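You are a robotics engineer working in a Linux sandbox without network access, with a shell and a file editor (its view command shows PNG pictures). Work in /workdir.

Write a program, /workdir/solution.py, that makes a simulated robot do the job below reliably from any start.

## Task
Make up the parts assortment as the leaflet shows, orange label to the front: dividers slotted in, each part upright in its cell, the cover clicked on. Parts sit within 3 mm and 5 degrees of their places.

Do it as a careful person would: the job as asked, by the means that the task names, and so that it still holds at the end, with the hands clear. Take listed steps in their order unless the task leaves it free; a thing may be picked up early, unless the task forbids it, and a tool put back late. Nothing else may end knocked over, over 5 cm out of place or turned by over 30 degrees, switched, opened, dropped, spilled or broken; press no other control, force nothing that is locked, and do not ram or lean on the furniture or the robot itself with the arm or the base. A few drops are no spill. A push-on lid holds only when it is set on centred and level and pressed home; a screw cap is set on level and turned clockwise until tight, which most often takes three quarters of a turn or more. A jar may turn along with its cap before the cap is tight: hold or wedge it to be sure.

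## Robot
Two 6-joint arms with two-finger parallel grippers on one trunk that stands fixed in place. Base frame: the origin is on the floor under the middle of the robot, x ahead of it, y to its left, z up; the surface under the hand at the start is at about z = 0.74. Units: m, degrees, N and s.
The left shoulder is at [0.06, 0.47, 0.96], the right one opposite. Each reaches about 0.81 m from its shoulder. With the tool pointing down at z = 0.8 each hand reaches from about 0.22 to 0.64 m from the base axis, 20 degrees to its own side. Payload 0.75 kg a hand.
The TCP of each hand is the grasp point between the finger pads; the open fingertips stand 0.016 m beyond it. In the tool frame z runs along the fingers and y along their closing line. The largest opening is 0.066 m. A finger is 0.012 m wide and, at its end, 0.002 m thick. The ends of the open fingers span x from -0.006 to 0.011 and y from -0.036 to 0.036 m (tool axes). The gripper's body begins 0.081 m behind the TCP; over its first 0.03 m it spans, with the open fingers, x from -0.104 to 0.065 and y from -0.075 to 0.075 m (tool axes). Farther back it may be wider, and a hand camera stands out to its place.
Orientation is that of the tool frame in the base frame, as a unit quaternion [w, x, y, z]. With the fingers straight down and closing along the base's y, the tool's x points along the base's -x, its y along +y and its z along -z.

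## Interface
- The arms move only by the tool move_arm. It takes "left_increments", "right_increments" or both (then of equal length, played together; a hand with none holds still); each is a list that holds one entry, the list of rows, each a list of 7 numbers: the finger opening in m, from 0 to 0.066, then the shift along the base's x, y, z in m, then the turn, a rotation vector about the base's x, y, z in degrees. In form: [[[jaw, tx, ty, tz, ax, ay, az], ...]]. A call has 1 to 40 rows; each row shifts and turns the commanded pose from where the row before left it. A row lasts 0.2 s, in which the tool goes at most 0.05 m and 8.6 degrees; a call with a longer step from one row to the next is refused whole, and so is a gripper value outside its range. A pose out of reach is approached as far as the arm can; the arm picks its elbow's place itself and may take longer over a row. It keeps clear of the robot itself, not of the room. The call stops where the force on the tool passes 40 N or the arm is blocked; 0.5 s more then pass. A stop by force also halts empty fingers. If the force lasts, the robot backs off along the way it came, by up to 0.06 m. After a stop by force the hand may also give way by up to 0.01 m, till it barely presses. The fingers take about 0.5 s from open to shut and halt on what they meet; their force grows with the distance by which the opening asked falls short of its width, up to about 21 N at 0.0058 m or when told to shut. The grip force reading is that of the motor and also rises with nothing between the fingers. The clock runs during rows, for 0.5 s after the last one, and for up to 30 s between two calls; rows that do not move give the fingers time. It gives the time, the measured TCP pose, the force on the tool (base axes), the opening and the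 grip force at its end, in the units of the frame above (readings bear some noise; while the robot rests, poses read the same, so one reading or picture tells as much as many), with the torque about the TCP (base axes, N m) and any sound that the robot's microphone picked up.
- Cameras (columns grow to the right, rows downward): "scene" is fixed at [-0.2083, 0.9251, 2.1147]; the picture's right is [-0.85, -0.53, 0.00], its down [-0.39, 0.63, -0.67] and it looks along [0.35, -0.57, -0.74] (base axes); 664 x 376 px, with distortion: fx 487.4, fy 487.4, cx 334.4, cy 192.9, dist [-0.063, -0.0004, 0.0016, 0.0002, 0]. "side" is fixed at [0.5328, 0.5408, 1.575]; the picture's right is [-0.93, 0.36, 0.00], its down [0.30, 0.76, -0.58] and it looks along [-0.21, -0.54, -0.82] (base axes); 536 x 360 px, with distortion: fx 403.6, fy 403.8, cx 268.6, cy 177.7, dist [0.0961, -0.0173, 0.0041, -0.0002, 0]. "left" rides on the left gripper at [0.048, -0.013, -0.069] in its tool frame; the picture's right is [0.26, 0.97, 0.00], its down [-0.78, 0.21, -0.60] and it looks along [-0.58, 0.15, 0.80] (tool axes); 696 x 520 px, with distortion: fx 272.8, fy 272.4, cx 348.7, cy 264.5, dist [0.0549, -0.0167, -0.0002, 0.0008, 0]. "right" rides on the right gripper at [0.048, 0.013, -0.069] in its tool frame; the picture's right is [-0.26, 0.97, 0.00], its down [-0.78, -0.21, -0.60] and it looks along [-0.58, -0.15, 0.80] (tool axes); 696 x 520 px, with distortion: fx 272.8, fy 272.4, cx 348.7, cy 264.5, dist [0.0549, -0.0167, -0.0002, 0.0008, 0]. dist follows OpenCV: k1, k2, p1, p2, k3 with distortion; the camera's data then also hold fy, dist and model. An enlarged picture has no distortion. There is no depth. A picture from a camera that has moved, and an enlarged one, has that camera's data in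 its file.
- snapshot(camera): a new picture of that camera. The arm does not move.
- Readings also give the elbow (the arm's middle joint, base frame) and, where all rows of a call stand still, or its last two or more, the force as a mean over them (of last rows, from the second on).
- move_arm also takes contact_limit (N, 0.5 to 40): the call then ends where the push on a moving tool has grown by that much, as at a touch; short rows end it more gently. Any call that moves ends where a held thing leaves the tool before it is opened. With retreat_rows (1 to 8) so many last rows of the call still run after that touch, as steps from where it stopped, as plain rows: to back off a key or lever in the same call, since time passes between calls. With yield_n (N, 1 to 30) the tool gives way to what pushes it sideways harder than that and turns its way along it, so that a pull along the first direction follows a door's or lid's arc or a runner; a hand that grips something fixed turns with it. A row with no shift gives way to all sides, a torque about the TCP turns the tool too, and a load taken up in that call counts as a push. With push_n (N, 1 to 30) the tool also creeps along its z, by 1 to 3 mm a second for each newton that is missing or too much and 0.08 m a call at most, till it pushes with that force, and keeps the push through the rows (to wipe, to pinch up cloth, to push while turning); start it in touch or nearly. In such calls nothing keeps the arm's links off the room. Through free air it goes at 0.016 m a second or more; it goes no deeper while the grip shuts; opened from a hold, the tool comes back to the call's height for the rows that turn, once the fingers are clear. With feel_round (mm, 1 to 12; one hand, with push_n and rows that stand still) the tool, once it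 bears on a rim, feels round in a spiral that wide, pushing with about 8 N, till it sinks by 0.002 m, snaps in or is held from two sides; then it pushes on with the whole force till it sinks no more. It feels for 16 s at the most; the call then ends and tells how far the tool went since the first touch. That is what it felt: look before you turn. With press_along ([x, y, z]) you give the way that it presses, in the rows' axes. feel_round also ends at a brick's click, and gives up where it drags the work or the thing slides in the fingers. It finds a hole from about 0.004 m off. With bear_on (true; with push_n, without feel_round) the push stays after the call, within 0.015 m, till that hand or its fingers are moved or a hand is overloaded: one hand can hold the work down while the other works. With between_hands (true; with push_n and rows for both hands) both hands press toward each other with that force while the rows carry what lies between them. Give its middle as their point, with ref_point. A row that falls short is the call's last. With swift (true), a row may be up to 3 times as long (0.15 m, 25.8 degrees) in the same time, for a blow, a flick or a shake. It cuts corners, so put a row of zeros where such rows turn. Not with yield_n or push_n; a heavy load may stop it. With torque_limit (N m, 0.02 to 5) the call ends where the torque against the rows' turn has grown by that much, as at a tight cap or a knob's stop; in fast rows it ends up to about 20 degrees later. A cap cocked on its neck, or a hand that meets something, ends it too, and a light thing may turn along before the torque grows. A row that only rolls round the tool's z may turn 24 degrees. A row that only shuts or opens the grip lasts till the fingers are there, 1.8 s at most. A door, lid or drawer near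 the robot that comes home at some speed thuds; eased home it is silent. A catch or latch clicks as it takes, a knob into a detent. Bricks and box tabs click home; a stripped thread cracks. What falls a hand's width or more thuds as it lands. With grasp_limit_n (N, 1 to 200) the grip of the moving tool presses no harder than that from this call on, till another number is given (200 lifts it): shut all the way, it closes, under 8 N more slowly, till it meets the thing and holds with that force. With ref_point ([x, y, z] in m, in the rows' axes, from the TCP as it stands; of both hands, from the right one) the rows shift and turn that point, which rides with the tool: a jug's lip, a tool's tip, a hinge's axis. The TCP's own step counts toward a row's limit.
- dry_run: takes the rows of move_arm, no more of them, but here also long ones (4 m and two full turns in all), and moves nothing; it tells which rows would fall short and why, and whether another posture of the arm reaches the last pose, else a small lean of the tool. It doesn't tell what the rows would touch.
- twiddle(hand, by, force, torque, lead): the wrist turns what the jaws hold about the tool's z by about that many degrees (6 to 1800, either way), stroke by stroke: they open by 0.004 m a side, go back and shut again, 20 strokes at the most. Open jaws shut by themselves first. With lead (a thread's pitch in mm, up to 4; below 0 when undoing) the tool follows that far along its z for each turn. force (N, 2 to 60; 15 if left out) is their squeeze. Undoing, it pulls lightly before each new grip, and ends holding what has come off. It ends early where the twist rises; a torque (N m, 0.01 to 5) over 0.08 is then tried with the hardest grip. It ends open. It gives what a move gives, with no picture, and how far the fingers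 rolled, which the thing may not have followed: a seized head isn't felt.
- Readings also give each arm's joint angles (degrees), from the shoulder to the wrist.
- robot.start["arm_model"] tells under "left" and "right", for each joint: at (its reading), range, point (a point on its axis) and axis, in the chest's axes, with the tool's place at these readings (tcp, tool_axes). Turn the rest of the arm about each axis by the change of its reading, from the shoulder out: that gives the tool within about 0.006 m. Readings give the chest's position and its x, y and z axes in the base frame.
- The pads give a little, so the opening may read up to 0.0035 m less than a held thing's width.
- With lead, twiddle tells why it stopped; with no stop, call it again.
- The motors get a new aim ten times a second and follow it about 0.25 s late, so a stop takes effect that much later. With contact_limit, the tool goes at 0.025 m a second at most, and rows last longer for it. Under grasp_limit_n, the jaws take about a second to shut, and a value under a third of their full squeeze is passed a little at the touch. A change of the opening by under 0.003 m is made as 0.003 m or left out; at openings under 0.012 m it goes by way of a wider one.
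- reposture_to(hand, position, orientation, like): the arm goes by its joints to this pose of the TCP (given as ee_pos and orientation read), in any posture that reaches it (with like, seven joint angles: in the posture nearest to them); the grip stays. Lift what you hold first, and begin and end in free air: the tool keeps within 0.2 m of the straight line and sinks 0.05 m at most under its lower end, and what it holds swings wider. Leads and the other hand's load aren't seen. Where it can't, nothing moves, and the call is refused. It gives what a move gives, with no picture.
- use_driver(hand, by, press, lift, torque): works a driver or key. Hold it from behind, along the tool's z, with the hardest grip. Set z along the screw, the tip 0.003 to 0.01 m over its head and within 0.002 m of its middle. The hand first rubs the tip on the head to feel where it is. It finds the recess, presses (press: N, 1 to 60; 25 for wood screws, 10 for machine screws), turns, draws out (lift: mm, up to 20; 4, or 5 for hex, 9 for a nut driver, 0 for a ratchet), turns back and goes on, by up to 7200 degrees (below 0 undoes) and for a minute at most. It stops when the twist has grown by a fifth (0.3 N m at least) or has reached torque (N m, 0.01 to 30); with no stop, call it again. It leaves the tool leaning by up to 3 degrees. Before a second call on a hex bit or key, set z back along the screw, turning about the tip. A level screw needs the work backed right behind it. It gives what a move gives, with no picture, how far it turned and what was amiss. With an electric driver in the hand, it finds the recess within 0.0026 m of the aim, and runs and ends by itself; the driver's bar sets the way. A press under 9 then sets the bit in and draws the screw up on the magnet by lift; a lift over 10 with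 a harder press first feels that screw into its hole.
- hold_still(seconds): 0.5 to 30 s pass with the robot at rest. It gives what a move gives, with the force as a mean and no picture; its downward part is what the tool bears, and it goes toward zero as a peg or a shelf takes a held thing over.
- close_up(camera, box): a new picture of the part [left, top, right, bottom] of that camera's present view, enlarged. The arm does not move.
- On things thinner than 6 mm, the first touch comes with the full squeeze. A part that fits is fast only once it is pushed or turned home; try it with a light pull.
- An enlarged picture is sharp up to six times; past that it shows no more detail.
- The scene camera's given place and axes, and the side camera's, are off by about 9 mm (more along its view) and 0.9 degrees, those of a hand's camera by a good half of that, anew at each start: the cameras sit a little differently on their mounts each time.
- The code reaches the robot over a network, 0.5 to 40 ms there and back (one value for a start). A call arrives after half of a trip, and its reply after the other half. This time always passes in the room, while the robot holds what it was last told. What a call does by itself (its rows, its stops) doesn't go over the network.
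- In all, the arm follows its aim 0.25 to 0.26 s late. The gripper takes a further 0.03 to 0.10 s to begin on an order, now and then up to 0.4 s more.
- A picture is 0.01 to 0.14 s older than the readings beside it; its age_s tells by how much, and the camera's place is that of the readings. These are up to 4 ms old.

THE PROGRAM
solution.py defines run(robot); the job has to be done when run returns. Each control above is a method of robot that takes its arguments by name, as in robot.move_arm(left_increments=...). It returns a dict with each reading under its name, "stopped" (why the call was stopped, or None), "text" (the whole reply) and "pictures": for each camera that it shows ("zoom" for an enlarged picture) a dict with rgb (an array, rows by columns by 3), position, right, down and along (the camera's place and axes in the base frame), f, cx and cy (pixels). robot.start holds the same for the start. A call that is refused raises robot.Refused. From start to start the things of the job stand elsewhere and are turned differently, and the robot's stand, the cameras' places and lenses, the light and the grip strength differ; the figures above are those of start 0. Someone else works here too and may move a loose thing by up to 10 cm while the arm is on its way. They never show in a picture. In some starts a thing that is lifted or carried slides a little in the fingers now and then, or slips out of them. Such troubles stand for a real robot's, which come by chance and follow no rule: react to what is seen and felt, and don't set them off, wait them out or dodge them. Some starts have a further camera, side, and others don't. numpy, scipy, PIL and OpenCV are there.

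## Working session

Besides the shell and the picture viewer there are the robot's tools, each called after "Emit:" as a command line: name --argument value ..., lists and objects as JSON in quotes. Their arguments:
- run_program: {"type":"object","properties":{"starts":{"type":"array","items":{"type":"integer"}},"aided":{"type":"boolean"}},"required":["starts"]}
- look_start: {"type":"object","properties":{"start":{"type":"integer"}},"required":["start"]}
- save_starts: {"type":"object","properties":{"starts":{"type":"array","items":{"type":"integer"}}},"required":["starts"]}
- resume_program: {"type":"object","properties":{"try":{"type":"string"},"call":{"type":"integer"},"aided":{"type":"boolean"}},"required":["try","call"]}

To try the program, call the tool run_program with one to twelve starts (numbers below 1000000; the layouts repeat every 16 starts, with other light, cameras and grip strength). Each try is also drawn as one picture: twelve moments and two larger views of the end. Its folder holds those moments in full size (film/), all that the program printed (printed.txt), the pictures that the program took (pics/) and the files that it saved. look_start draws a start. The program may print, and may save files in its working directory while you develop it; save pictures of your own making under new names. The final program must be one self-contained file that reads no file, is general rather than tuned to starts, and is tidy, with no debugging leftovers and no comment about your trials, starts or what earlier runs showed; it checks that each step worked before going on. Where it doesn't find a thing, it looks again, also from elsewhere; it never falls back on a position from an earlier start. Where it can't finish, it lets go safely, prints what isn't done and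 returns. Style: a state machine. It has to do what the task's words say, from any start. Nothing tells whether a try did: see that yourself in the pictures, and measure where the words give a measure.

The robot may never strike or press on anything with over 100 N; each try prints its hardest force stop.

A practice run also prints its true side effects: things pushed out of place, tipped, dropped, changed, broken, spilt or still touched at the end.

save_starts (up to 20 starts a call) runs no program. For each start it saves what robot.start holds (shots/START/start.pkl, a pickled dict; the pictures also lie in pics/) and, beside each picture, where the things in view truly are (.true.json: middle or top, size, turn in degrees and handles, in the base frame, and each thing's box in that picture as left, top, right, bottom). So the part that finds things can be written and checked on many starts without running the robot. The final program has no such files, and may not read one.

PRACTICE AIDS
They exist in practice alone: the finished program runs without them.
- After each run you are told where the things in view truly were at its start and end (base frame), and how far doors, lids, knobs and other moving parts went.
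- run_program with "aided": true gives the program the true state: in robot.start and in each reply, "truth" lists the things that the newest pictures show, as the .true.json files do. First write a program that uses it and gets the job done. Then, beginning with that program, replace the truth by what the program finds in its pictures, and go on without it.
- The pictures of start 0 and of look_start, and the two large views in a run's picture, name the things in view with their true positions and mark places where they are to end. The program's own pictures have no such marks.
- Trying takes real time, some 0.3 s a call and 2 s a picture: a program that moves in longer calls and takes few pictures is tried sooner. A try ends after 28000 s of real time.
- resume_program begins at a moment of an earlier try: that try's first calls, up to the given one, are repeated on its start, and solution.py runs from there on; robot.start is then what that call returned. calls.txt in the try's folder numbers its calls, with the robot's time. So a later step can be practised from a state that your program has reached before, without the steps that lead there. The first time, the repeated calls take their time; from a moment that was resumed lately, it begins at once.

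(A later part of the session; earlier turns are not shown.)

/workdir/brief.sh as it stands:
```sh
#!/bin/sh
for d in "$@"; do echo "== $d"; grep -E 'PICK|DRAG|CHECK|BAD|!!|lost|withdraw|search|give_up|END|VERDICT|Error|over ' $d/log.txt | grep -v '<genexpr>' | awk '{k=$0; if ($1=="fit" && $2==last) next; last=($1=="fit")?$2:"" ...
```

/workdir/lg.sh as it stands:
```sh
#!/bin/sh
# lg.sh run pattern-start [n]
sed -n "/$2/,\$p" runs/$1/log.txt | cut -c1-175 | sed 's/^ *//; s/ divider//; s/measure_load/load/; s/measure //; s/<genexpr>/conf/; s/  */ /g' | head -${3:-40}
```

Emit:
run_program --starts '[2,9,3,8]' --aided true

```text
start 2: the program ran to its end; ended at 699 s after 550 calls; force stops 0; side effects: none; picture: runs/021_start2/film.png
truly, at the start (base frame, m): grey assortment case middle [0.361, -0.029, 0.752], turned 115.0 degrees; long white divider middle [0.269, -0.294, 0.754], turned -95.0 degrees; long white divider middle [0.302, -0.297, 0.754], turned -95.0 degrees; short orange divider middle [0.335, -0.299, 0.754], turned -95.0 degrees; short orange divider middle [0.367, -0.302, 0.754], turned -95.0 degrees; silver capacitor middle [0.48, 0.301, 0.763], turned 156.0 degrees; red wire spool middle [0.572, -0.032, 0.758], turned 74.0 degrees; yellow transformer middle [0.267, 0.154, 0.759], turned -143.0 degrees; green pilot lamp middle [0.625, 0.244, 0.761], turned -10.0 degrees; copper choke middle [0.457, 0.147, 0.758], turned -130.0 degrees; pink capacitor middle [0.503, 0.229, 0.761], turned 27.0 degrees; gold heat sink middle [0.359, 0.156, 0.757], turned -141.0 degrees; cream rheostat middle [0.256, 0.297, 0.763], turned -168.0 degrees; fluted black knob middle [0.642, 0.346, 0.757], turned 173.0 degrees; clear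 cover middle [0.489, -0.305, 0.775], turned -85.0 degrees; divider stand middle [0.318, -0.298, 0.745], turned -95.0 degrees
truly, at the end (base frame, m): grey assortment case middle [0.342, 0.003, 0.752], turned -90.0 degrees; long white divider middle [0.368, 0.002, 0.754], turned -90.0 degrees; long white divider middle [0.317, 0.003, 0.754], turned -90.0 degrees; short orange divider middle [0.342, -0.025, 0.754], turned 180.0 degrees; short orange divider middle [0.343, 0.03, 0.754], turned 180.0 degrees; silver capacitor middle [0.393, 0.056, 0.767], turned 90.0 degrees; red wire spool middle [0.394, 0.002, 0.762], turned 163.0 degrees; yellow transformer middle [0.393, -0.052, 0.763], turned 90.0 degrees; green pilot lamp middle [0.341, 0.058, 0.765], turned -27.0 degrees; copper choke middle [0.342, 0.002, 0.762], turned -116.0 degrees; pink capacitor middle [0.341, -0.051, 0.765], turned 90.0 degrees; gold heat sink middle [0.291, 0.057, 0.761], turned -90.0 degrees; cream rheostat middle [0.293, 0.004, 0.767], turned -18.0 degrees; fluted black knob middle [0.642, 0.346, 0.757], turned 173.0 degrees; clear cover middle [0.489, -0.305, 0.775], turned -85.0 degrees; divider stand middle [0.315, -0.298, 0.745], turned -95.0 degrees
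Stopped because not found: cream rheostat.
Not done: cream rheostat, black knob, cover

start 9: the program ran to its end; ended at 878 s after 700 calls; force stops 0; side effects: none; picture: runs/021_start9/film.png
truly, at the start (base frame, m): grey assortment case middle [0.536, -0.085, 0.752], turned 104.0 degrees; long white divider middle [0.323, -0.349, 0.754], turned -63.0 degrees; long white divider middle [0.353, -0.334, 0.754], turned -63.0 degrees; short orange divider middle [0.382, -0.319, 0.754], turned -63.0 degrees; short orange divider middle [0.412, -0.304, 0.754], turned -63.0 degrees; silver capacitor middle [0.398, 0.136, 0.763], turned -128.0 degrees; red wire spool middle [0.331, 0.163, 0.758], turned -117.0 degrees; yellow transformer middle [0.541, 0.393, 0.759], turned 138.0 degrees; green pilot lamp middle [0.59, 0.236, 0.761], turned -65.0 degrees; copper choke middle [0.594, 0.168, 0.758], turned 55.0 degrees; pink capacitor middle [0.54, 0.07, 0.761], turned 9.0 degrees; gold heat sink middle [0.305, 0.093, 0.757], turned 100.0 degrees; cream rheostat middle [0.468, 0.347, 0.763], turned -23.0 degrees; fluted black knob middle [0.423, 0.226, 0.757], turned 36.0 degrees; clear cover middle [0.562, -0.33, 0.775], turned -89.0 degrees; divider stand middle [0.368, -0.326, 0.745], turned -63.0 degrees
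truly, at the end (base frame, m): grey assortment case middle [0.338, 0.002, 0.752], turned -90.0 degrees; long white divider middle [0.364, 0.002, 0.754], turned -90.0 degrees; long white divider middle [0.313, 0.002, 0.754], turned -90.0 degrees; short orange divider middle [0.338, -0.026, 0.754], turned 180.0 degrees; short orange divider middle [0.338, 0.029, 0.754], turned 180.0 degrees; silver capacitor middle [0.39, 0.056, 0.767], turned -89.0 degrees; red wire spool middle [0.39, 0.001, 0.762], turned -100.0 degrees; yellow transformer middle [0.388, -0.054, 0.763], turned 91.0 degrees; green pilot lamp middle [0.338, 0.055, 0.765], turned -92.0 degrees; copper choke middle [0.338, 0.002, 0.762], turned 40.0 degrees; pink capacitor middle [0.337, -0.053, 0.765], turned -90.0 degrees; gold heat sink middle [0.287, 0.056, 0.761], turned 90.0 degrees; cream rheostat middle [0.285, 0.0, 0.767], turned -54.0 degrees; fluted black knob middle [0.423, 0.226, 0.757], turned 36.0 degrees; clear cover middle [0.562, -0.33, 0.775], turned -89.0 degrees; divider stand middle [0.367, -0.327, 0.745], turned -63.0 degrees
Stopped because not found: cream rheostat.
Not done: cream rheostat, black knob, cover

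start 3: the program ran to its end; ended at 969 s after 860 calls; force stops 0; side effects: none; picture: runs/021_start3/film.png
truly, at the start (base frame, m): grey assortment case middle [0.421, -0.034, 0.752], turned -95.0 degrees; long white divider middle [0.29, -0.276, 0.754], turned -76.0 degrees; long white divider middle [0.322, -0.268, 0.754], turned -76.0 degrees; short orange divider middle [0.354, -0.26, 0.754], turned -76.0 degrees; short orange divider middle [0.386, -0.252, 0.754], turned -76.0 degrees; silver capacitor middle [0.381, 0.392, 0.763], turned 3.0 degrees; red wire spool middle [0.578, -0.032, 0.758], turned -172.0 degrees; yellow transformer middle [0.488, 0.132, 0.759], turned 91.0 degrees; green pilot lamp middle [0.328, 0.25, 0.761], turned 145.0 degrees; copper choke middle [0.513, 0.205, 0.758], turned 143.0 degrees; pink capacitor middle [0.596, 0.298, 0.761], turned 21.0 degrees; gold heat sink middle [0.243, 0.169, 0.757], turned -65.0 degrees; cream rheostat middle [0.349, 0.131, 0.763], turned -31.0 degrees; fluted black knob middle [0.588, 0.101, 0.757], turned -110.0 degrees; clear cover middle [0.531, -0.252, 0.775], turned -96.0 degrees; divider stand middle [0.338, -0.264, 0.745], turned -76.0 degrees
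truly, at the end (base frame, m): grey assortment case middle [0.338, -0.004, 0.752], turned -91.0 degrees; long white divider middle [0.364, -0.004, 0.754], turned -91.0 degrees; long white divider middle [0.313, -0.003, 0.754], turned -91.0 degrees; short orange divider middle [0.338, -0.031, 0.754], turned 179.0 degrees; short orange divider middle [0.339, 0.024, 0.754], turned 179.0 degrees; silver capacitor middle [0.39, 0.051, 0.767], turned -91.0 degrees; red wire spool middle [0.389, -0.006, 0.762], turned -97.0 degrees; yellow transformer middle [0.388, -0.058, 0.763], turned 89.0 degrees; green pilot lamp middle [0.34, 0.051, 0.765], turned 159.0 degrees; copper choke middle [0.339, -0.005, 0.762], turned 141.0 degrees; pink capacitor middle [0.337, -0.06, 0.765], turned 89.0 degrees; gold heat sink middle [0.287, 0.051, 0.761], turned 88.0 degrees; cream rheostat middle [0.289, -0.003, 0.767], turned -108.0 degrees; fluted black knob middle [0.588, 0.101, 0.757], turned -110.0 degrees; clear cover middle [0.531, -0.252, 0.775], turned -96.0 degrees; divider stand middle [0.343, -0.262, 0.745], turned -76.0 degrees
Stopped because not found: cream rheostat.
Not done: cream rheostat, black knob, cover

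start 8: the program ran to its end; ended at 693 s after 530 calls; force stops 0; side effects: none; picture: runs/021_start8/film.png
truly, at the start (base frame, m): grey assortment case middle [0.408, 0.044, 0.752], turned -164.0 degrees; long white divider middle [0.311, -0.247, 0.754], turned -60.0 degrees; long white divider middle [0.339, -0.23, 0.754], turned -60.0 degrees; short orange divider middle [0.368, -0.214, 0.754], turned -60.0 degrees; short orange divider middle [0.397, -0.198, 0.754], turned -60.0 degrees; silver capacitor middle [0.522, 0.373, 0.763], turned -165.0 degrees; red wire spool middle [0.562, 0.084, 0.758], turned -51.0 degrees; yellow transformer middle [0.46, 0.393, 0.759], turned 101.0 degrees; green pilot lamp middle [0.328, 0.466, 0.761], turned 52.0 degrees; copper choke middle [0.601, 0.156, 0.758], turned 102.0 degrees; pink capacitor middle [0.567, 0.238, 0.761], turned 104.0 degrees; gold heat sink middle [0.398, 0.299, 0.757], turned -146.0 degrees; cream rheostat middle [0.605, 0.344, 0.763], turned 144.0 degrees; fluted black knob middle [0.571, -0.012, 0.757], turned 88.0 degrees; clear cover middle [0.542, -0.229, 0.775], turned -84.0 degrees; divider stand middle [0.354, -0.222, 0.745], turned -60.0 degrees
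truly, at the end (base frame, m): grey assortment case middle [0.347, 0.002, 0.752], turned -92.0 degrees; long white divider middle [0.372, 0.001, 0.754], turned -92.0 degrees; long white divider middle [0.321, 0.002, 0.754], turned -92.0 degrees; short orange divider middle [0.346, -0.026, 0.754], turned 178.0 degrees; short orange divider middle [0.347, 0.029, 0.754], turned 178.0 degrees; silver capacitor middle [0.399, 0.056, 0.767], turned -92.0 degrees; red wire spool middle [0.398, 0.001, 0.762], turned -54.0 degrees; yellow transformer middle [0.396, -0.053, 0.763], turned 88.0 degrees; green pilot lamp middle [0.35, 0.057, 0.765], turned 5.0 degrees; copper choke middle [0.346, 0.002, 0.762], turned 100.0 degrees; pink capacitor middle [0.344, -0.053, 0.765], turned 88.0 degrees; gold heat sink middle [0.296, 0.059, 0.761], turned -92.0 degrees; cream rheostat middle [0.297, 0.002, 0.767], turned 118.0 degrees; fluted black knob middle [0.571, -0.012, 0.757], turned 88.0 degrees; clear cover middle [0.542, -0.229, 0.775], turned -84.0 degrees; divider stand middle [0.348, -0.226, 0.745], turned -61.0 degrees
Stopped because not found: cream rheostat.
Not done: cream rheostat, black knob, cover
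```

```bash
cd /workdir && sh brief.sh runs/021_start{2,9,3,8}; sh lg.sh 021_start2 'PICK.*cream' 24
```

```text
== runs/021_start2
search 61 t86|DRAG 88 case right p7 c-6.4|PICK 100 white right p0 c2.5|over 21.6|over 10.4|CHECK white True [0.28 0.53 0.19 0.02 0.12 0.01]|PICK 135 white right p0 c1.9|over 12.3|CHECK white True [-0.06 0.73 0.48 0.47 -0.03 -0.01]|PICK 163 orange right p0 c1.8|over 18.8|over 18.8|over 11.4|CHECK orange True [-0.11 0.5 0.06 -0.02 0.01 0.26]|PICK 212 orange right p0 c2.4|over 19.2|over 14.3|CHECK orange True [-0.22 0.29 0.33 -0.02 -0.18 0.25]|PICK 265 yellow transformer left p21 c3.4|fit 268 yellow transformer e0.00 c0.18 v1.00 n283 BAD (262.5 151.4 0.1 y37.3 t0.0)|search 268 t361|PICK 271 yellow transformer left p21 c3.4|CHECK yellow transformer True [ 0.14 -0.12 -1.02 0.01 0.57 0.22]|PICK 296 red spool right p28 c3.9|CHECK red spool True [ 0.3 -0.07 -0.66 0.31 0.07 -0. ]|PICK 323 silver capacitor left p0 c0.8|CHECK silver capacitor True [ 0.09 -1.34 -1.02 -0.19 -0.17 -0.12]|PICK 347 pink capacitor left p7 c1.4|CHECK pink capacitor True [-0.29 0.52 -0.78 -0.22 -0.02 0.27]|PICK 373 copper choke left p0 c1.4|CHECK copper choke True [ 0.08 -0.23 0.45 0.02 -0.35 -0. ]|PICK 398 green lamp left p14 c1.5|CHECK green lamp True [-1.06 0.51 -0.43 0.59 0.09 0. ]|PICK 421 gold heat sink left p0 c1.3|CHECK gold heat sink True [-0.24 -0.8 -0.43 0.34 -0.21 0.36]|PICK 441 cream rheostat left p7 c3.2|fit 460 load cream rheostat e0.60 c0.19 v1.00 n158 BAD (285.9 1.0 8.0 y44.6 t0.5)|withdraw 460 t590|fit 464 load cream rheostat e0.60 c0.29 v1.00 n163 BAD (288.9 0.7 55.8 y149.9 t0.8)|lost 464 t597|search 467 t599|give_up 545 t694|END 547 calls 298 fits 698s real 90s cpu not found: cream rheostat|VERDICT FAIL 16 case [0.342, 0.003, 0.752] -90.0 long:1.1/0/0/t0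 long:0.5/0/0/t0 short:0.5/0/0/t0 short:1.1/0/0/t0 silver:2.0/0/0/t0 red:1.4/0/0/t0 yellow:0.0/0/0/t0 green:1.0/0/0/t0 copper:1.0/0/0/t0 pink:1.4/0/0/t0 gold:1.0/0/0/t0 cream:2.2/0/0/t0 BAD fluted:530.7/0/-4/t0 BAD clear:341.3/5/-14/t0|
== runs/021_start9
search 54 t85|PICK 75 gold heat sink left p0 c0.1|DRAG 92 case right p1 c-4.4|DRAG 105 case right p0 c-4.4|DRAG 119 case right p0 c-7.6|PICK 134 white right p14 c2.9|over 21.4|over 21.9|over 21.8|over 21.6|over 12.7|CHECK white True [-0.08 0.42 0.34 0.12 0.02 -0.15]|PICK 201 white right p0 c2.2|over 20.8|over 21.9|over 21.5|over 21.6|over 15.0|CHECK white True [0.26 0.42 0.35 0.06 0.09 0. ]|PICK 285 orange right p1 c2.0|over 13.8|CHECK orange True [ 0.36 0.41 0.05 -0.04 0. 0.1 ]|PICK 315 orange right p0 c2.4|over 12.7|CHECK orange True [-0.74 0.03 0.08 -0.07 0.09 -0.06]|PICK 349 yellow transformer left p21 c3.6|CHECK yellow transformer True [-0.33 -1.39 -0.76 -0.06 0.45 0.64]|PICK 378 red spool left p7 c1.6|CHECK red spool False [-0.23 2.33 0.24 -0.15 -0.25 0. ]|PICK 402 red spool left p14 c2.9|CHECK red spool True [ 1.23 0.08 0. -0.05 -0.3 -0.05]|PICK 430 silver capacitor left p14 c0.7|CHECK silver capacitor True [ 1.26 -0.27 -1.41 0.41 0.34 0.52]|PICK 450 pink capacitor left p21 c3.6|CHECK pink capacitor False [-3.44 2.62 -0.7 -0.22 0.62 0.2 ]|PICK 478 pink capacitor right p14 c3.5|CHECK pink capacitor False [ 0.62 2.97 -0.43 0.01 0.12 -1.59]|PICK 507 pink capacitor right p0 c2.8|CHECK pink capacitor True [-0.38 0.47 -0.03 -0.08 -0.01 -0.1 ]|PICK 533 copper choke left p21 c2.2|CHECK copper choke True [-0.22 0.28 -0.19 0. -0.05 0. ]|PICK 562 green lamp left p14 c1.4|CHECK green lamp True [ 0.44 -1.05 -1.31 0.91 0.12 0. ]|PICK 585 gold heat sink left p0 c1.5|CHECK gold heat sink True [ 0.33 0.01 -0.62 0.09 -0.03 -0.05]|PICK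 604 cream rheostat left p0 c2.2|fit 614 load cream rheostat e0.63 c0.28 v1.00 n190 BAD (289.4 -3.5 51.9 y-30.1 t1.4)|lost 614 t780|search 617 t782|give_up 695 t868|END 697 calls 359 fits 871s real 114s cpu not found: cream rheostat|VERDICT FAIL 16 case [0.338, 0.002, 0.752] -90.0 long:0.5/0/0/t0 long:0.5/0/0/t0 short:0.5/0/0/t0 short:0.5/0/0/t0 silver:1.4/1/0/t0 red:1.4/0/0/t0 yellow:1.4/1/0/t0 green:2.0/0/0/t0 copper:0.0/0/0/t0 pink:1.0/0/0/t0 gold:1.0/0/0/t0 cream:2.8/0/0/t0 BAD fluted:310.4/0/-4/t0 BAD clear:400.5/1/-14/t0|
== runs/021_start3
search 54 t85|DRAG 74 case right p0 c-7.7|PICK 87 white right p0 c2.5|over 21.1|over 21.0|over 21.2|over 20.7|over 10.3|CHECK white True [ 0.3 0.24 -0.17 -0.37 0.08 -0.08]|PICK 154 white right p1 c1.9|over 12.9|CHECK white True [ 0.35 0.53 0.46 0.1 -0.06 -0.03]|PICK 185 orange right p0 c1.9|over 19.0|over 20.9|over 21.0|over 18.9|over 20.9|over 21.1|withdraw 262 t351|over 21.0|over 21.0|over 19.5|over 21.0|over 18.8|over 20.8|withdraw 328 t433|over 18.8|over 19.0|over 20.8|over 21.0|over 21.0|over 19.2|withdraw 401 t520|over 14.4|CHECK orange True [ 1.02 0.68 0.15 -0.04 -0.05 0.09]|PICK 422 orange right p0 c2.1|over 18.3|over 19.5|over 21.4|over 21.4|over 21.5|over 19.8|withdraw 509 t638|over 20.5|over 21.6|over 21.8|over 21.5|over 14.0|CHECK orange True [-0.17 0.18 0.24 -0.04 -0.25 0.05]|PICK 587 yellow transformer left p21 c3.2|PICK 605 yellow transformer left p21 c3.4|CHECK yellow transformer True [-0.1 1.18 -0.7 0.27 0.4 -0.22]|PICK 634 red spool right p35 c4.1|CHECK red spool True [-0.71 -0.92 -0.04 0.06 0.09 -0. ]|PICK 659 silver capacitor left p0 c0.9|CHECK silver capacitor True [-0.22 0.6 -0.7 0.22 -0.2 0.18]|PICK 681 pink capacitor left p14 c1.7|CHECK pink capacitor True [ 0.02 -0.89 -0.31 -0.05 -0.28 -0.09]|PICK 708 copper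 choke left p0 c1.4|CHECK copper choke True [ 0.55 -1.08 0.14 0.13 -0.37 -0. ]|PICK 732 green lamp left p0 c1.2|CHECK green lamp True [ 1.1 0.06 -1.75 0.06 0.57 0. ]|PICK 752 gold heat sink left p14 c2.4|CHECK gold heat sink True [-0.42 -0.17 0.08 0.25 0.08 -0.58]|PICK 773 cream rheostat left p0 c2.2|fit 782 load cream rheostat e0.60 c0.28 v1.00 n169 BAD (283.3 -6.3 54.6 y-75.5 t0.3)|lost 782 t986|search 785 t988|give_up 855 t1061|END 857 calls 503 fits 1064s real 143s cpu not found: cream rheostat|VERDICT FAIL 16 case [0.338, -0.004, 0.752] -91.0 long:0.7/0/0/t0 long:0.7/0/0/t0 short:0.7/0/0/t0 short:0.7/0/0/t0 silver:0.9/0/0/t0 red:1.1/0/0/t0 yellow:1.9/0/0/t0 green:1.0/0/0/t0 copper:1.4/0/0/t0 pink:1.0/0/0/t0 gold:1.3/-1/0/t0 cream:2.0/0/0/t0 BAD fluted:341.3/0/-4/t0 BAD clear:314.2/-5/-14/t0|
== runs/021_start8
search 58 t85|DRAG 80 case right p1 c-7.7|DRAG 93 case right p0 c-7.7|PICK 106 white right p0 c2.2|over 14.2|CHECK white True [-0.32 0.41 0.77 0.48 0.01 0.04]|PICK 140 white right p0 c1.8|over 13.6|CHECK white True [ 0.16 0.28 0.35 -0.29 -0.01 -0.07]|PICK 169 orange right p0 c1.9|over 12.5|CHECK orange True [ 0.04 0.55 0.43 -0.05 0.08 0.31]|PICK 197 orange right p14 c2.7|over 13.8|CHECK orange True [-1.26 0.5 0.21 -0.06 -0.42 0.24]|PICK 226 yellow transformer left p21 c3.7|PICK 247 yellow transformer left p21 c3.6|PICK 264 yellow transformer left p21 c3.6|CHECK yellow transformer True [ 0.6 1.13 -0.52 -0.16 0.06 0.37]|PICK 287 red spool left p21 c2.1|CHECK red spool True [ 0.49 0.46 -0.3 0.11 0.01 -0. ]|PICK 316 silver capacitor left p0 c0.8|CHECK silver capacitor True [-0.07 0.71 -1.01 -0.29 0.32 -0.19]|PICK 342 pink capacitor left p14 c1.3|CHECK pink capacitor True [-0.7 0.4 0.18 -0.31 -0.04 -0.43]|PICK 366 copper choke left p21 c2.2|CHECK copper choke True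 [-0.56 0.45 -0.12 0. -0.12 -0. ]|PICK 389 green lamp left p0 c1.8|CHECK green lamp True [ 1.76 -0.14 -1.81 0.31 0.61 0. ]|PICK 415 gold heat sink left p0 c1.3|CHECK gold heat sink True [-0.46 0.82 -0.41 0.01 0.01 -0.07]|PICK 437 cream rheostat left p7 c2.3|fit 449 load cream rheostat e0.64 c0.28 v1.00 n198 BAD (297.2 0.9 53.5 y-32.0 t0.8)|lost 449 t548|search 452 t550|give_up 525 t628|END 527 calls 256 fits 631s real 75s cpu not found: cream rheostat|VERDICT FAIL 16 case [0.347, 0.002, 0.752] -92.0 long:0.5/0/0/t0 long:1.0/0/0/t0 short:0.5/0/0/t0 short:1.1/0/0/t0 silver:1.2/0/0/t0 red:0.8/0/0/t0 yellow:1.7/0/0/t0 green:1.1/0/0/t0 copper:1.0/0/0/t0 pink:1.1/0/0/t0 gold:2.0/0/0/t0 cream:2.0/0/0/t0 BAD fluted:279.6/0/-4/t0 BAD clear:302.3/8/-14/t0|
PICK 441 t568 cream rheostat left pitch 7 cost 3.2 (255.0 295.2 1.5 y-1.0 t0.3) -> (286.9 0.5 3.9 y44.5 t0.3)
fit 443 cream rheostat e0.78 c0.85 v1.00 n158 OK (254.5 296.2 1.3 y-1.0 t0.2) d [-0.52 0.97 1.29 0.16 0.04 0. ]
fit 445 cream rheostat e0.81 c0.67 v1.00 n175 OK (254.4 296.2 1.1 y-1.0 t0.2) d [-0.12 0.07 1.12 0.19 0.1 0. ]
settle 449 True [-2.9 1.4 -0.4|-0.1] [-1.0 1.1 -2.0|-0.2] [0.3 -1.9 1.3|0.2] [-1.6 1.7 -0.7|-0.3] [1.4 -0.2 0.3|0.4]
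jaw 450 0.0 -> 36.3 moved [0.35 1.05 0. ]
settle 451 True [0.0 0.0 35.0|0.0] [0.8 -1.1 -1.1|-0.2]
fit 452 load cream rheostat e0.57 c0.48 v1.00 n159 OK (253.9 300.1 37.0 y-0.8 t0.8) d [ 0.12 1.3 -0.24 0.2 -0.2 0.02]
fit 452 load cream rheostat e0.57 c0.48 v1.00 n159 OK (253.9 300.1 37.0 y0.1 t0.8) d [ 0.11 1.31 -0.25 0.22 -0.16 0.96]
carry 452 t579
fit 454 load cream rheostat e0.66 c0.31 v1.00 n162 OK (282.1 4.0 45.5 y44.1 t0.8) d [ 0.67 -0.5 -0.28 -0.54 0.33 -0.12]
fit 454 load cream rheostat e0.65 c0.31 v1.00 n165 OK (282.1 4.0 45.5 y42.8 t0.7) d [ 0.69 -0.47 -0.24 -0.57 0.32 -1.47]
fit 455 case e0.82 c0.27 v0.15 n400 OK (336.9 1.4 0.5 y-90.4 t0.3) d [-1. 1.28 0.5 0.19 -0.28 0.12]
lower 455 t584
settle 457 True [3.3 -2.3 -4.0|0.5] [-2.2 -0.5 2.9|-0.4] [1.8 0.3 1.6|0.1]
fit 459 case e0.78 c0.26 v0.11 n386 OK (336.8 1.0 0.5 y-90.3 t0.4) d [-0.11 -0.36 0.5 0.25 -0.31 0.11]
fit 460 load cream rheostat e0.60 c0.19 v1.00 n158 BAD (285.9 1.0 8.0 y44.6 t0.5) d [-0.23 -0.16 0. 0.15 -0.2 0.2 ]
fit 460 load cream rheostat e0.58 c0.19 v1.00 n161 BAD (286.2 1.7 8.5 y45.3 t0.9) d [ 0.08 0.47 0.49 0.61 -0.4 0.88]
withdraw 460 t590
fit 462 load cream rheostat e0.68 c0.35 v1.00 n165 OK (285.6 3.6 54.3 y44.3 t0.9) d [-0.2 -0.29 -0.3 0.14 -0.22 0.06]
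fit 462 load cream rheostat e0.63 c0.35 v1.00 n180 OK (285.7 3.7 54.4 y41.2 t0.8) d [-0.08 -0.24 -0.18 0.06 -0.25 -3.1 ]
carry 462 t593
fit 464 load cream rheostat e0.60 c0.29 v1.00 n163 BAD (288.9 0.7 55.8 y149.9 t0.8) d [ 1.21 0.3 0.15 -0.39 -0.35 -0.03]
fit 464 load cream rheostat e0.60 c0.29 v1.00 n165 BAD (288.7 0.7 55.9 y151.3 t0.7) d [ 1.09 0.32 0.22 -0.39 -0.21 1.34]
lost 464 t597
```

```bash
cd /workdir; ls; wc -l src/*.py
```

```text
__pycache__
brief.sh
build.sh
dev.py
dev2.py
hook.py
lg.sh
log.txt
main.py
md.py
md2.py
mont.py
my
pics
runs
shots
solution.py
src
start0
sub.py
t1.py
t10.py
t11.py
t12.py
t13.py
t14.py
t15.py
t16.py
t17.py
t18.py
t19.py
t2.py
t20.py
t21.py
t3.py
t4.py
t5.py
t6.py
t7.py
t8.py
t9.py
tab.py
vt.py
  233 src/10_geometry.py
  147 src/20_models.py
  223 src/30_vision.py
   64 src/35_search.py
  109 src/40_arm.py
  194 src/50_hand.py
  186 src/60_bench.py
  124 src/70_eyes.py
  368 src/80_job.py
 1648 total
```

```bash
cd /workdir; cat src/80*
```

```text
# ------------------------------------------------------------------------------------------------ job

class Job:
    """The state machine. Each state is a method that returns the next one, or None at the end."""

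    def __init__(self, robot):
        self.hands = [Hand(robot, side) for side in ("left", "right")]
        self.bench = Bench(self.hands)
        self.eyes, self.case = Eyes(self.bench), self.bench.case
        self.calibration = Calibration(self.hands)
        self.plan, self.path, self.trouble, self.inspected = None, None, None, False

    def run(self):
        state = self.find_case
        for _ in range(400):
            try:
                state = state()
            except self.hands[0].robot.Refused as refusal:
                state = self.fail(f"the robot refused a call: {refusal}") if state != self.give_up else None
            if state is None:
                return
        self.fail("it took too many steps")()

    def fail(self, trouble):
        self.trouble = trouble
        return self.give_up

    # moving about

    def go(self, hand, goal, opening=OPEN):
        """Takes a hand to a pose, with the other hand at home. Returns why it was stopped, or None."""
        other = self.other(hand)
        home = lookout(other, HOME)
        away = np.linalg.norm(other.tool[:3, 3] - home[:3, 3]) > 0.03
        return away and self.travel(other, home) or self.travel(hand, goal, opening)

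    def travel(self, hand, goal, opening=OPEN):
        """Moves a hand over all that is in the way."""
        hand.jaw = 0.0 if hand.load else min(opening, OPEN)
        start, points = hand.tool, gripper_shape(OPEN).points
        points = np.r_[points, apply(hand.hold, hand.load.body.points)] if hand.load else points
        hang = -min((points @ T[2, :3]).min() for T in (start, goal))
        top = self.bench.height_between(start, goal, 0.07 + (hand.load.body.radius if hand.load else 0.02), hand.load)
        unknown = not all(thing.found for thing in self.bench.things)
        return hand.travel(goal, max(top, TABLE_Z + 0.075 * unknown) + hang + 0.014)

    def other(self, hand):
        return self.hands[hand is self.hands[0]]

    @staticmethod
    def hover(tool, points, over):
        """The pose above `tool` at which these points, given in its frame, are clear of the height `over`."""
        return lifted(tool, max(over + 0.014 - apply(tool, points)[:, 2].min(), 0.01))

    # getting to know the table

    def find_case(self):
        for spot, hand in itertools.product(LOOKOUTS, self.hands[::-1]):
            self.go(hand, lookout(hand, spot))
            view = hand.picture()
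            for _, hint in suggestions(view, CASE, [standing(0, 0, yaw) for yaw in range(0, 180, 15)], WORK_AREA, most=2):
                tries = [Calibration(self.hands) for _ in range(2)]
                for calibration, yaw in zip(tries, (0, 90)):
                    calibration.new_place(hint @ standing(0, 0, yaw, 0))
                sightings = [calibration.measure(hand, [view], 0) for calibration in tries]
                best = np.argmax([sighting["score"] for sighting in sightings])
                if sightings[best]["score"] > 0.72:
                    self.calibration = tries[best]
                    self.calibration.sightings.append(sightings[best])
                    self.calibration.solve()
                    return self.calibrate
        return self.fail("the case was not found")

    def calibrate(self):
        """Each hand looks at its own fingers, and at the case from several sides."""
        calibration = self.calibration
        for hand in self.hands[::-1]:
            fingers = hand.picture(apply(hand.tool, [(0, 0.05, 0.016), (0, -0.05, 0.016)]))
            calibration.add(hand, [fingers], None, 0.4)
            seen = 0
            for away, aside in ((0.3, 0), (0.25, -50), (0.18, -25), (0.17, 0), (0.2, 25), (0.27, 50), (0.33, -25), (0.33, 25)):
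                middle = apply(calibration.places[0], CASE.middle)
                yaw = np.degrees(np.arctan2(*(middle - hand.chain.shoulder)[1::-1])) + aside
                vantage = self.eyes.vantage(hand, middle, away, yaw)
                if seen < 6 and vantage is not None and not self.go(hand, vantage):
                    seen += calibration.add(hand, [hand.picture()], 0, 0.6)
            if seen < 3:
                return self.fail(f"the {hand.side} camera could not be calibrated on the case")
        calibration.revise()
        self.bench.relocate(self.case, calibration.places[0])
        return self.survey

    def survey(self):
        for spot, hand in [(spot, hand) for hand in self.hands for spot in LOOKOUTS[:1]]:
            self.go(hand, lookout(hand, spot))
            self.eyes.note_table_edge(hand.picture())
            self.eyes.scan(hand, self.missing())
        return self.search if self.search() == self.give_up else self.read_label

    def missing(self):
        return [thing for thing in self.bench.things if not thing.found and not (thing.base and not thing.base.found)]

    def search(self):
        """Looks for what is missing, first round its last place and then from all lookouts."""
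        visits = []
        for thing in self.missing():
            hands = sorted(self.hands, key=lambda hand: (bool(hand.load), distance(hand.tool, thing.T)))
            poses = ((hand, self.eyes.vantage(hand, thing.middle, 0.27)) for hand in hands if thing.T[0, 3] > 0)
            visits += [(hand, T) for hand, T in poses if T is not None][:1]
        for spots in (LOOKOUTS[1:3], LOOKOUTS[3:] + LOOKOUTS[:1]):
            visits += [(hand, lookout(hand, spot)) for hand in self.hands for spot in spots]
        for hand, T in visits:
            if self.missing():
                self.go(hand, T)
                self.eyes.scan(hand, self.missing())
        if self.missing():
            return self.fail("not found: " + ", ".join(thing.name for thing in self.missing()))
        return self.choose

    def read_label(self):
        """Tells the case's front from its back."""
        sides = sorted(self.case.T @ self.case.turns, key=lambda T: -T[0, 1])
        for aside, side, hand in itertools.product((0, 30, -30, 55, -55), sides, self.hands[::-1]):
            vantage = self.eyes.vantage(hand, apply(side, LABEL.middle), 0.24, yaw_of(side) + 90 + aside, least_pitch=15)
            if vantage is not None and not self.go(hand, vantage) and self.eyes.measure(hand, self.case):
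                side = min(self.case.T @ self.case.turns, key=lambda T: abs(wrap(yaw_of(T) - yaw_of(side))))
                shows = self.eyes.label_shows(hand, side)
                if shows is not None:
                    self.case.T = side if shows else side @ self.case.turns[1]
                    return self.choose
        return self.fail("the label was not found")

    # deciding

    def choose(self):
        bench = self.bench
        todo = [thing for thing in bench.steps if not thing.seated]
        if self.missing():
            return self.search
        if not todo:
            return self.finish
        if todo[0].tries > 7:
            return self.fail(f"the {todo[0].name} would not go into its place")
        if todo[0] is bench.cover and not self.inspected and not any(hand.load for hand in self.hands):
            return self.inspect
        askew = abs(wrap(yaw_of(self.case.T) - FRONT)) > 7
        if askew or bench.strain(self.case.T, todo).max() > (3.5 if todo == bench.steps else 5):
            path, in_way = bench.route(todo)
            if path and (askew or distance(path[-1], self.case.T) > 0.012):
                if in_way:
                    self.plan = bench.plan_aside(in_way[0], path, path[-1] @ in_way[0].seat)
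                    return self.pick if self.plan else self.fail(f"the {in_way[0].name} is in the case's way")
                self.plan, self.path = bench.stroke(path)
                return self.drag if self.plan else self.fail("the case can't be gripped")
        thing = todo[0]
        holder = next((hand for hand in self.hands if hand.load is thing), None)
        goal = self.case.T @ thing.seat
        if holder:
            self.plan = bench.plan_held(holder, goal) or bench.plan_down(holder)
            return self.carry if self.plan else self.fail(f"the {thing.name} can't be brought to its place")
        self.plan = bench.plan(thing, goal)
        if thing.kind != "divider" and (not self.plan or self.plan.cost > 5):
            aside = bench.plan_aside(thing, [], goal)
            self.plan = aside if aside and (not self.plan or aside.cost + 1.5 < self.plan.cost) else self.plan
        return self.pick if self.plan else self.fail(f"the {thing.name} can't be reached")

    # handling

    def grasp(self):
        """Closes the fingers on the planned thing. Returns the state to go on with if that fails."""
        _, hand, thing, index, _ = self.plan
        grip, width, planned = thing.grips[index], thing.widths[index], thing.T
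        cloud = self.bench.cloud(thing)
        play = next((play for play in (0.02, 0.015) if self.bench.gap(planned @ grip, width + play, cloud) > 0.004), 0.01)
        if self.go(hand, self.hover(planned @ grip, gripper_shape(OPEN).points, self.bench.top(thing) + 0.004), width + play):
            return self.choose
        if not self.eyes.look_at(hand, thing) or distance(thing.T, planned) > 0.012:
            return self.choose
        tool = thing.T @ grip
        stopped = hand.line(lifted(tool, hand.tool[2, 3] - tool[2, 3] - 0.008), tool)
        if not stopped and self.eyes.measure(hand, thing, slide=0.0015, spin=1):
            hand.settle(thing.T @ grip, lambda miss: np.linalg.norm(miss[:2]) < 0.0015 and abs(miss[2]) < 0.0015, tries=4)
            hand.set_jaw(0, rows=3)
            if max(width - 0.008, 0.0008) < hand.width < width + 0.004:
                return None
        self.let_go(hand, width + 0.012)
        return self.choose

    def let_go(self, hand, opening):
        """Opens the fingers and rises clear of the thing."""
        hand.relax()
        hand.set_jaw(opening, rows=3)
        hand.load = None
        hand.line(lifted(hand.tool, 0.045))

    def drag(self):
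        """Slides the case along the planned path, holding it by a wall."""
        hand, case = self.plan.hand, self.case
        case.tries += 1
        if case.tries > 12:
            return self.fail("the case would not go to its place")
        failed = self.grasp()
        if failed:
            return failed
        hold = inverse(case.T) @ hand.tool
        height = case.T[2, 3] - TABLE_Z + 0.002
        hand.line(*(lifted(T @ hold, height) for T in self.path[1:]), step=0.012)
        self.bench.relocate(case, hand.tool @ inverse(hold))
        self.let_go(hand, 0.014)
        case.T = standing(*case.T[:2, 3], yaw_of(case.T))
        vantage = self.eyes.vantage(hand, case.middle, 0.22)
        if vantage is not None:
            self.go(hand, vantage)
        self.eyes.look_at(hand, case, slide=0.008, spin=5)
        return self.choose

    def pick(self):
        _, hand, thing, index, goal = self.plan
        thing.tries += 1
        failed = self.grasp()
        if failed:
            return failed
        hand.load, hand.hold, thing.base = thing, inverse(hand.tool) @ thing.T, None
        hand.hold[1, 3] -= apply(hand.hold, apply(thing.grips[index], PAD))[1]
        stopped = not hand.settle(lifted(hand.tool, 0.035), lambda miss: abs(miss[2]) < 0.004, tries=3)
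        if not self.holds(hand):
            return self.lost
        self.plan = self.bench.plan_held(hand, goal)
        return self.carry if self.plan and not stopped else self.choose

    def holds(self, hand):
        return hand.width > 0.0008 and (hand.load.kind == "divider" or self.eyes.measure_load(hand))

    def lost(self):
        """The thing is no longer in the fingers."""
        hand, thing = self.plan.hand, self.plan.thing
        self.let_go(hand, OPEN)
        thing.found = False
        return self.search

    def carry(self):
        _, hand, thing, _, goal = self.plan
        into_case = distance(goal, self.case.T @ thing.seat) < 0.02
        over = self.bench.height_between(goal, goal, thing.body.radius, thing)
        self.go(hand, self.hover(goal @ inverse(hand.hold), apply(hand.hold, thing.body.points), over))
        if not self.holds(hand):
            return self.lost
        if into_case:
            planned = self.case.T
            if not self.eyes.look_at(hand, self.case) or distance(self.case.T, planned) > 0.012:
                return self.choose
            self.plan = self.plan._replace(goal=self.case.T @ inverse(planned) @ goal)
            return self.lower if thing.kind == "part" else self.insert
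        tool = goal @ inverse(hand.hold)
        hand.line(lifted(tool, 0.006))
        hand.line(lifted(tool, -0.002), free=False)
        self.let_go(hand, hand.width + 0.014)
        thing.T = goal
        self.eyes.look_at(hand, thing)
        return self.choose

    def take_aim(self):
        """Measures the case and the thing in the hand from close by. Returns the tool pose that seats it, or None."""
        (_, hand, thing, _, goal), before = self.plan, self.case.T
        if not self.eyes.measure(hand, self.case, slide=0.002, spin=1):
            return None
        if not self.eyes.measure_load(hand, [] if thing.kind == "part" else self.eyes.side_view(self.other(hand))):
            return None
        self.plan = self.plan._replace(goal=self.case.T @ inverse(before) @ goal)
        return self.plan.goal @ inverse(hand.hold)

    def lower(self):
        """Sets a part down in the middle of its cell."""
        _, hand, thing, _, goal = self.plan
        tool = goal @ inverse(hand.hold)
        hand.settle(lifted(tool, hand.tool[2, 3] - tool[2, 3] - 0.004), lambda miss: np.linalg.norm(miss[:2]) < 0.002, tries=3)
        stopped = hand.line(lifted(tool, 0.004))
        tool = None if stopped else self.take_aim()
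        if tool is None:
            return self.withdraw
        hand.settle(lifted(tool, 0.0003), lambda miss: np.linalg.norm(miss[:2]) < 0.0009 and abs(miss[2]) < 0.0013, tries=8)
        return self.release

    def insert(self):
        """Lowers a divider into its slots, or the cover over the case's wall, while the other hand watches."""
        _, hand, thing, _, goal = self.plan
        helper, depth = self.other(hand), RIM - thing.seat[2, 3]
        watch = self.eyes.vantage(helper, self.case.middle, 0.41, -55 * np.sign(helper.chain.shoulder[1]), above=-22)
        if watch is not None:
            self.travel(helper, watch)
        tool = goal @ inverse(hand.hold)
        for _ in range(6):
            hand.line(lifted(tool, depth + 0.007))
            tool = self.take_aim()
            if tool is None:
                break
            hand.settle(lifted(tool, depth + 0.003), lambda miss: np.linalg.norm(miss[:2]) + 0.08 * abs(miss[5]) < 0.001, tries=8)
            hand.line(lifted(tool, depth - 0.008), free=False)
            entered = self.take_aim()
            if entered is None:
                break
            tool = entered
            if self.stands_over(thing) < depth - 0.003:
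                hand.line(lifted(tool, -0.004), free=False)
                if thing.kind == "cover":
                    hand.send([hand.command] * 8, push_n=22, press_along=[0, 0, -1])
                if hand.tool[2, 3] < tool[2, 3] + 0.002:
                    return self.release
        return self.withdraw

    def stands_over(self, thing):
        """How far the highest end of a thing is above its planned place."""
        return np.max(apply(thing.T, thing.body.points)[:, 2] - apply(self.plan.goal, thing.body.points)[:, 2])

    def withdraw(self):
        hand = self.plan.hand
        self.plan.thing.tries += 1
        hand.line(lifted(hand.tool, 0.05))
        return self.choose if self.holds(hand) else self.lost

    def release(self):
        _, hand, thing, _, goal = self.plan
        self.let_go(hand, hand.width + (0.009 if thing.kind == "part" else 0.012))
        thing.T, thing.base = goal, self.case
        self.check(hand, thing)
        return self.choose

    def check(self, hand, thing):
        """Measures a thing in the case and notes whether it sits in its place."""
        thing.seated = False
        if self.eyes.look_at(hand, thing, slide=0.0015, spin=1.5):
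            seat = min(self.case.T @ thing.seat @ thing.turns, key=lambda T: abs(wrap(yaw_of(T) - yaw_of(thing.T))))
            miss = twist_between(seat, thing.T)
            turned = np.degrees(abs(miss[5])) if thing.period else 0
            thing.seated = np.linalg.norm(miss[:2]) < 0.002 and abs(miss[2]) < 0.002 and max(turned, tilt_of(inverse(seat) @ thing.T)) < 3
            thing.miss = miss
            if thing.seated and thing.kind == "divider":
                thing.T = seat

    def inspect(self):
        """Goes over all that is in the case before the cover closes it."""
        hand = self.hands[0]
        vantage = self.eyes.vantage(hand, self.case.middle, 0.19, above=25)
        if vantage is not None and not self.go(hand, vantage):
            for thing in self.bench.steps[4:-1]:
                self.check(hand, thing)
        self.inspected = all(thing.seated for thing in self.bench.steps[:-1])
        return self.choose

    # ending

    def finish(self):
        self.go(self.hands[0], lookout(self.hands[0], HOME))
        print("The assortment is made up.")

    def give_up(self):
        for hand in self.hands:
            if hand.load:
                self.let_go(hand, OPEN)
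        self.go(self.hands[0], lookout(self.hands[0], HOME))
        print(f"Stopped because {self.trouble}.")
        print("Not done:", ", ".join(thing.name for thing in self.bench.steps if not thing.seated))


def run(robot):
    Job(robot).run()
```

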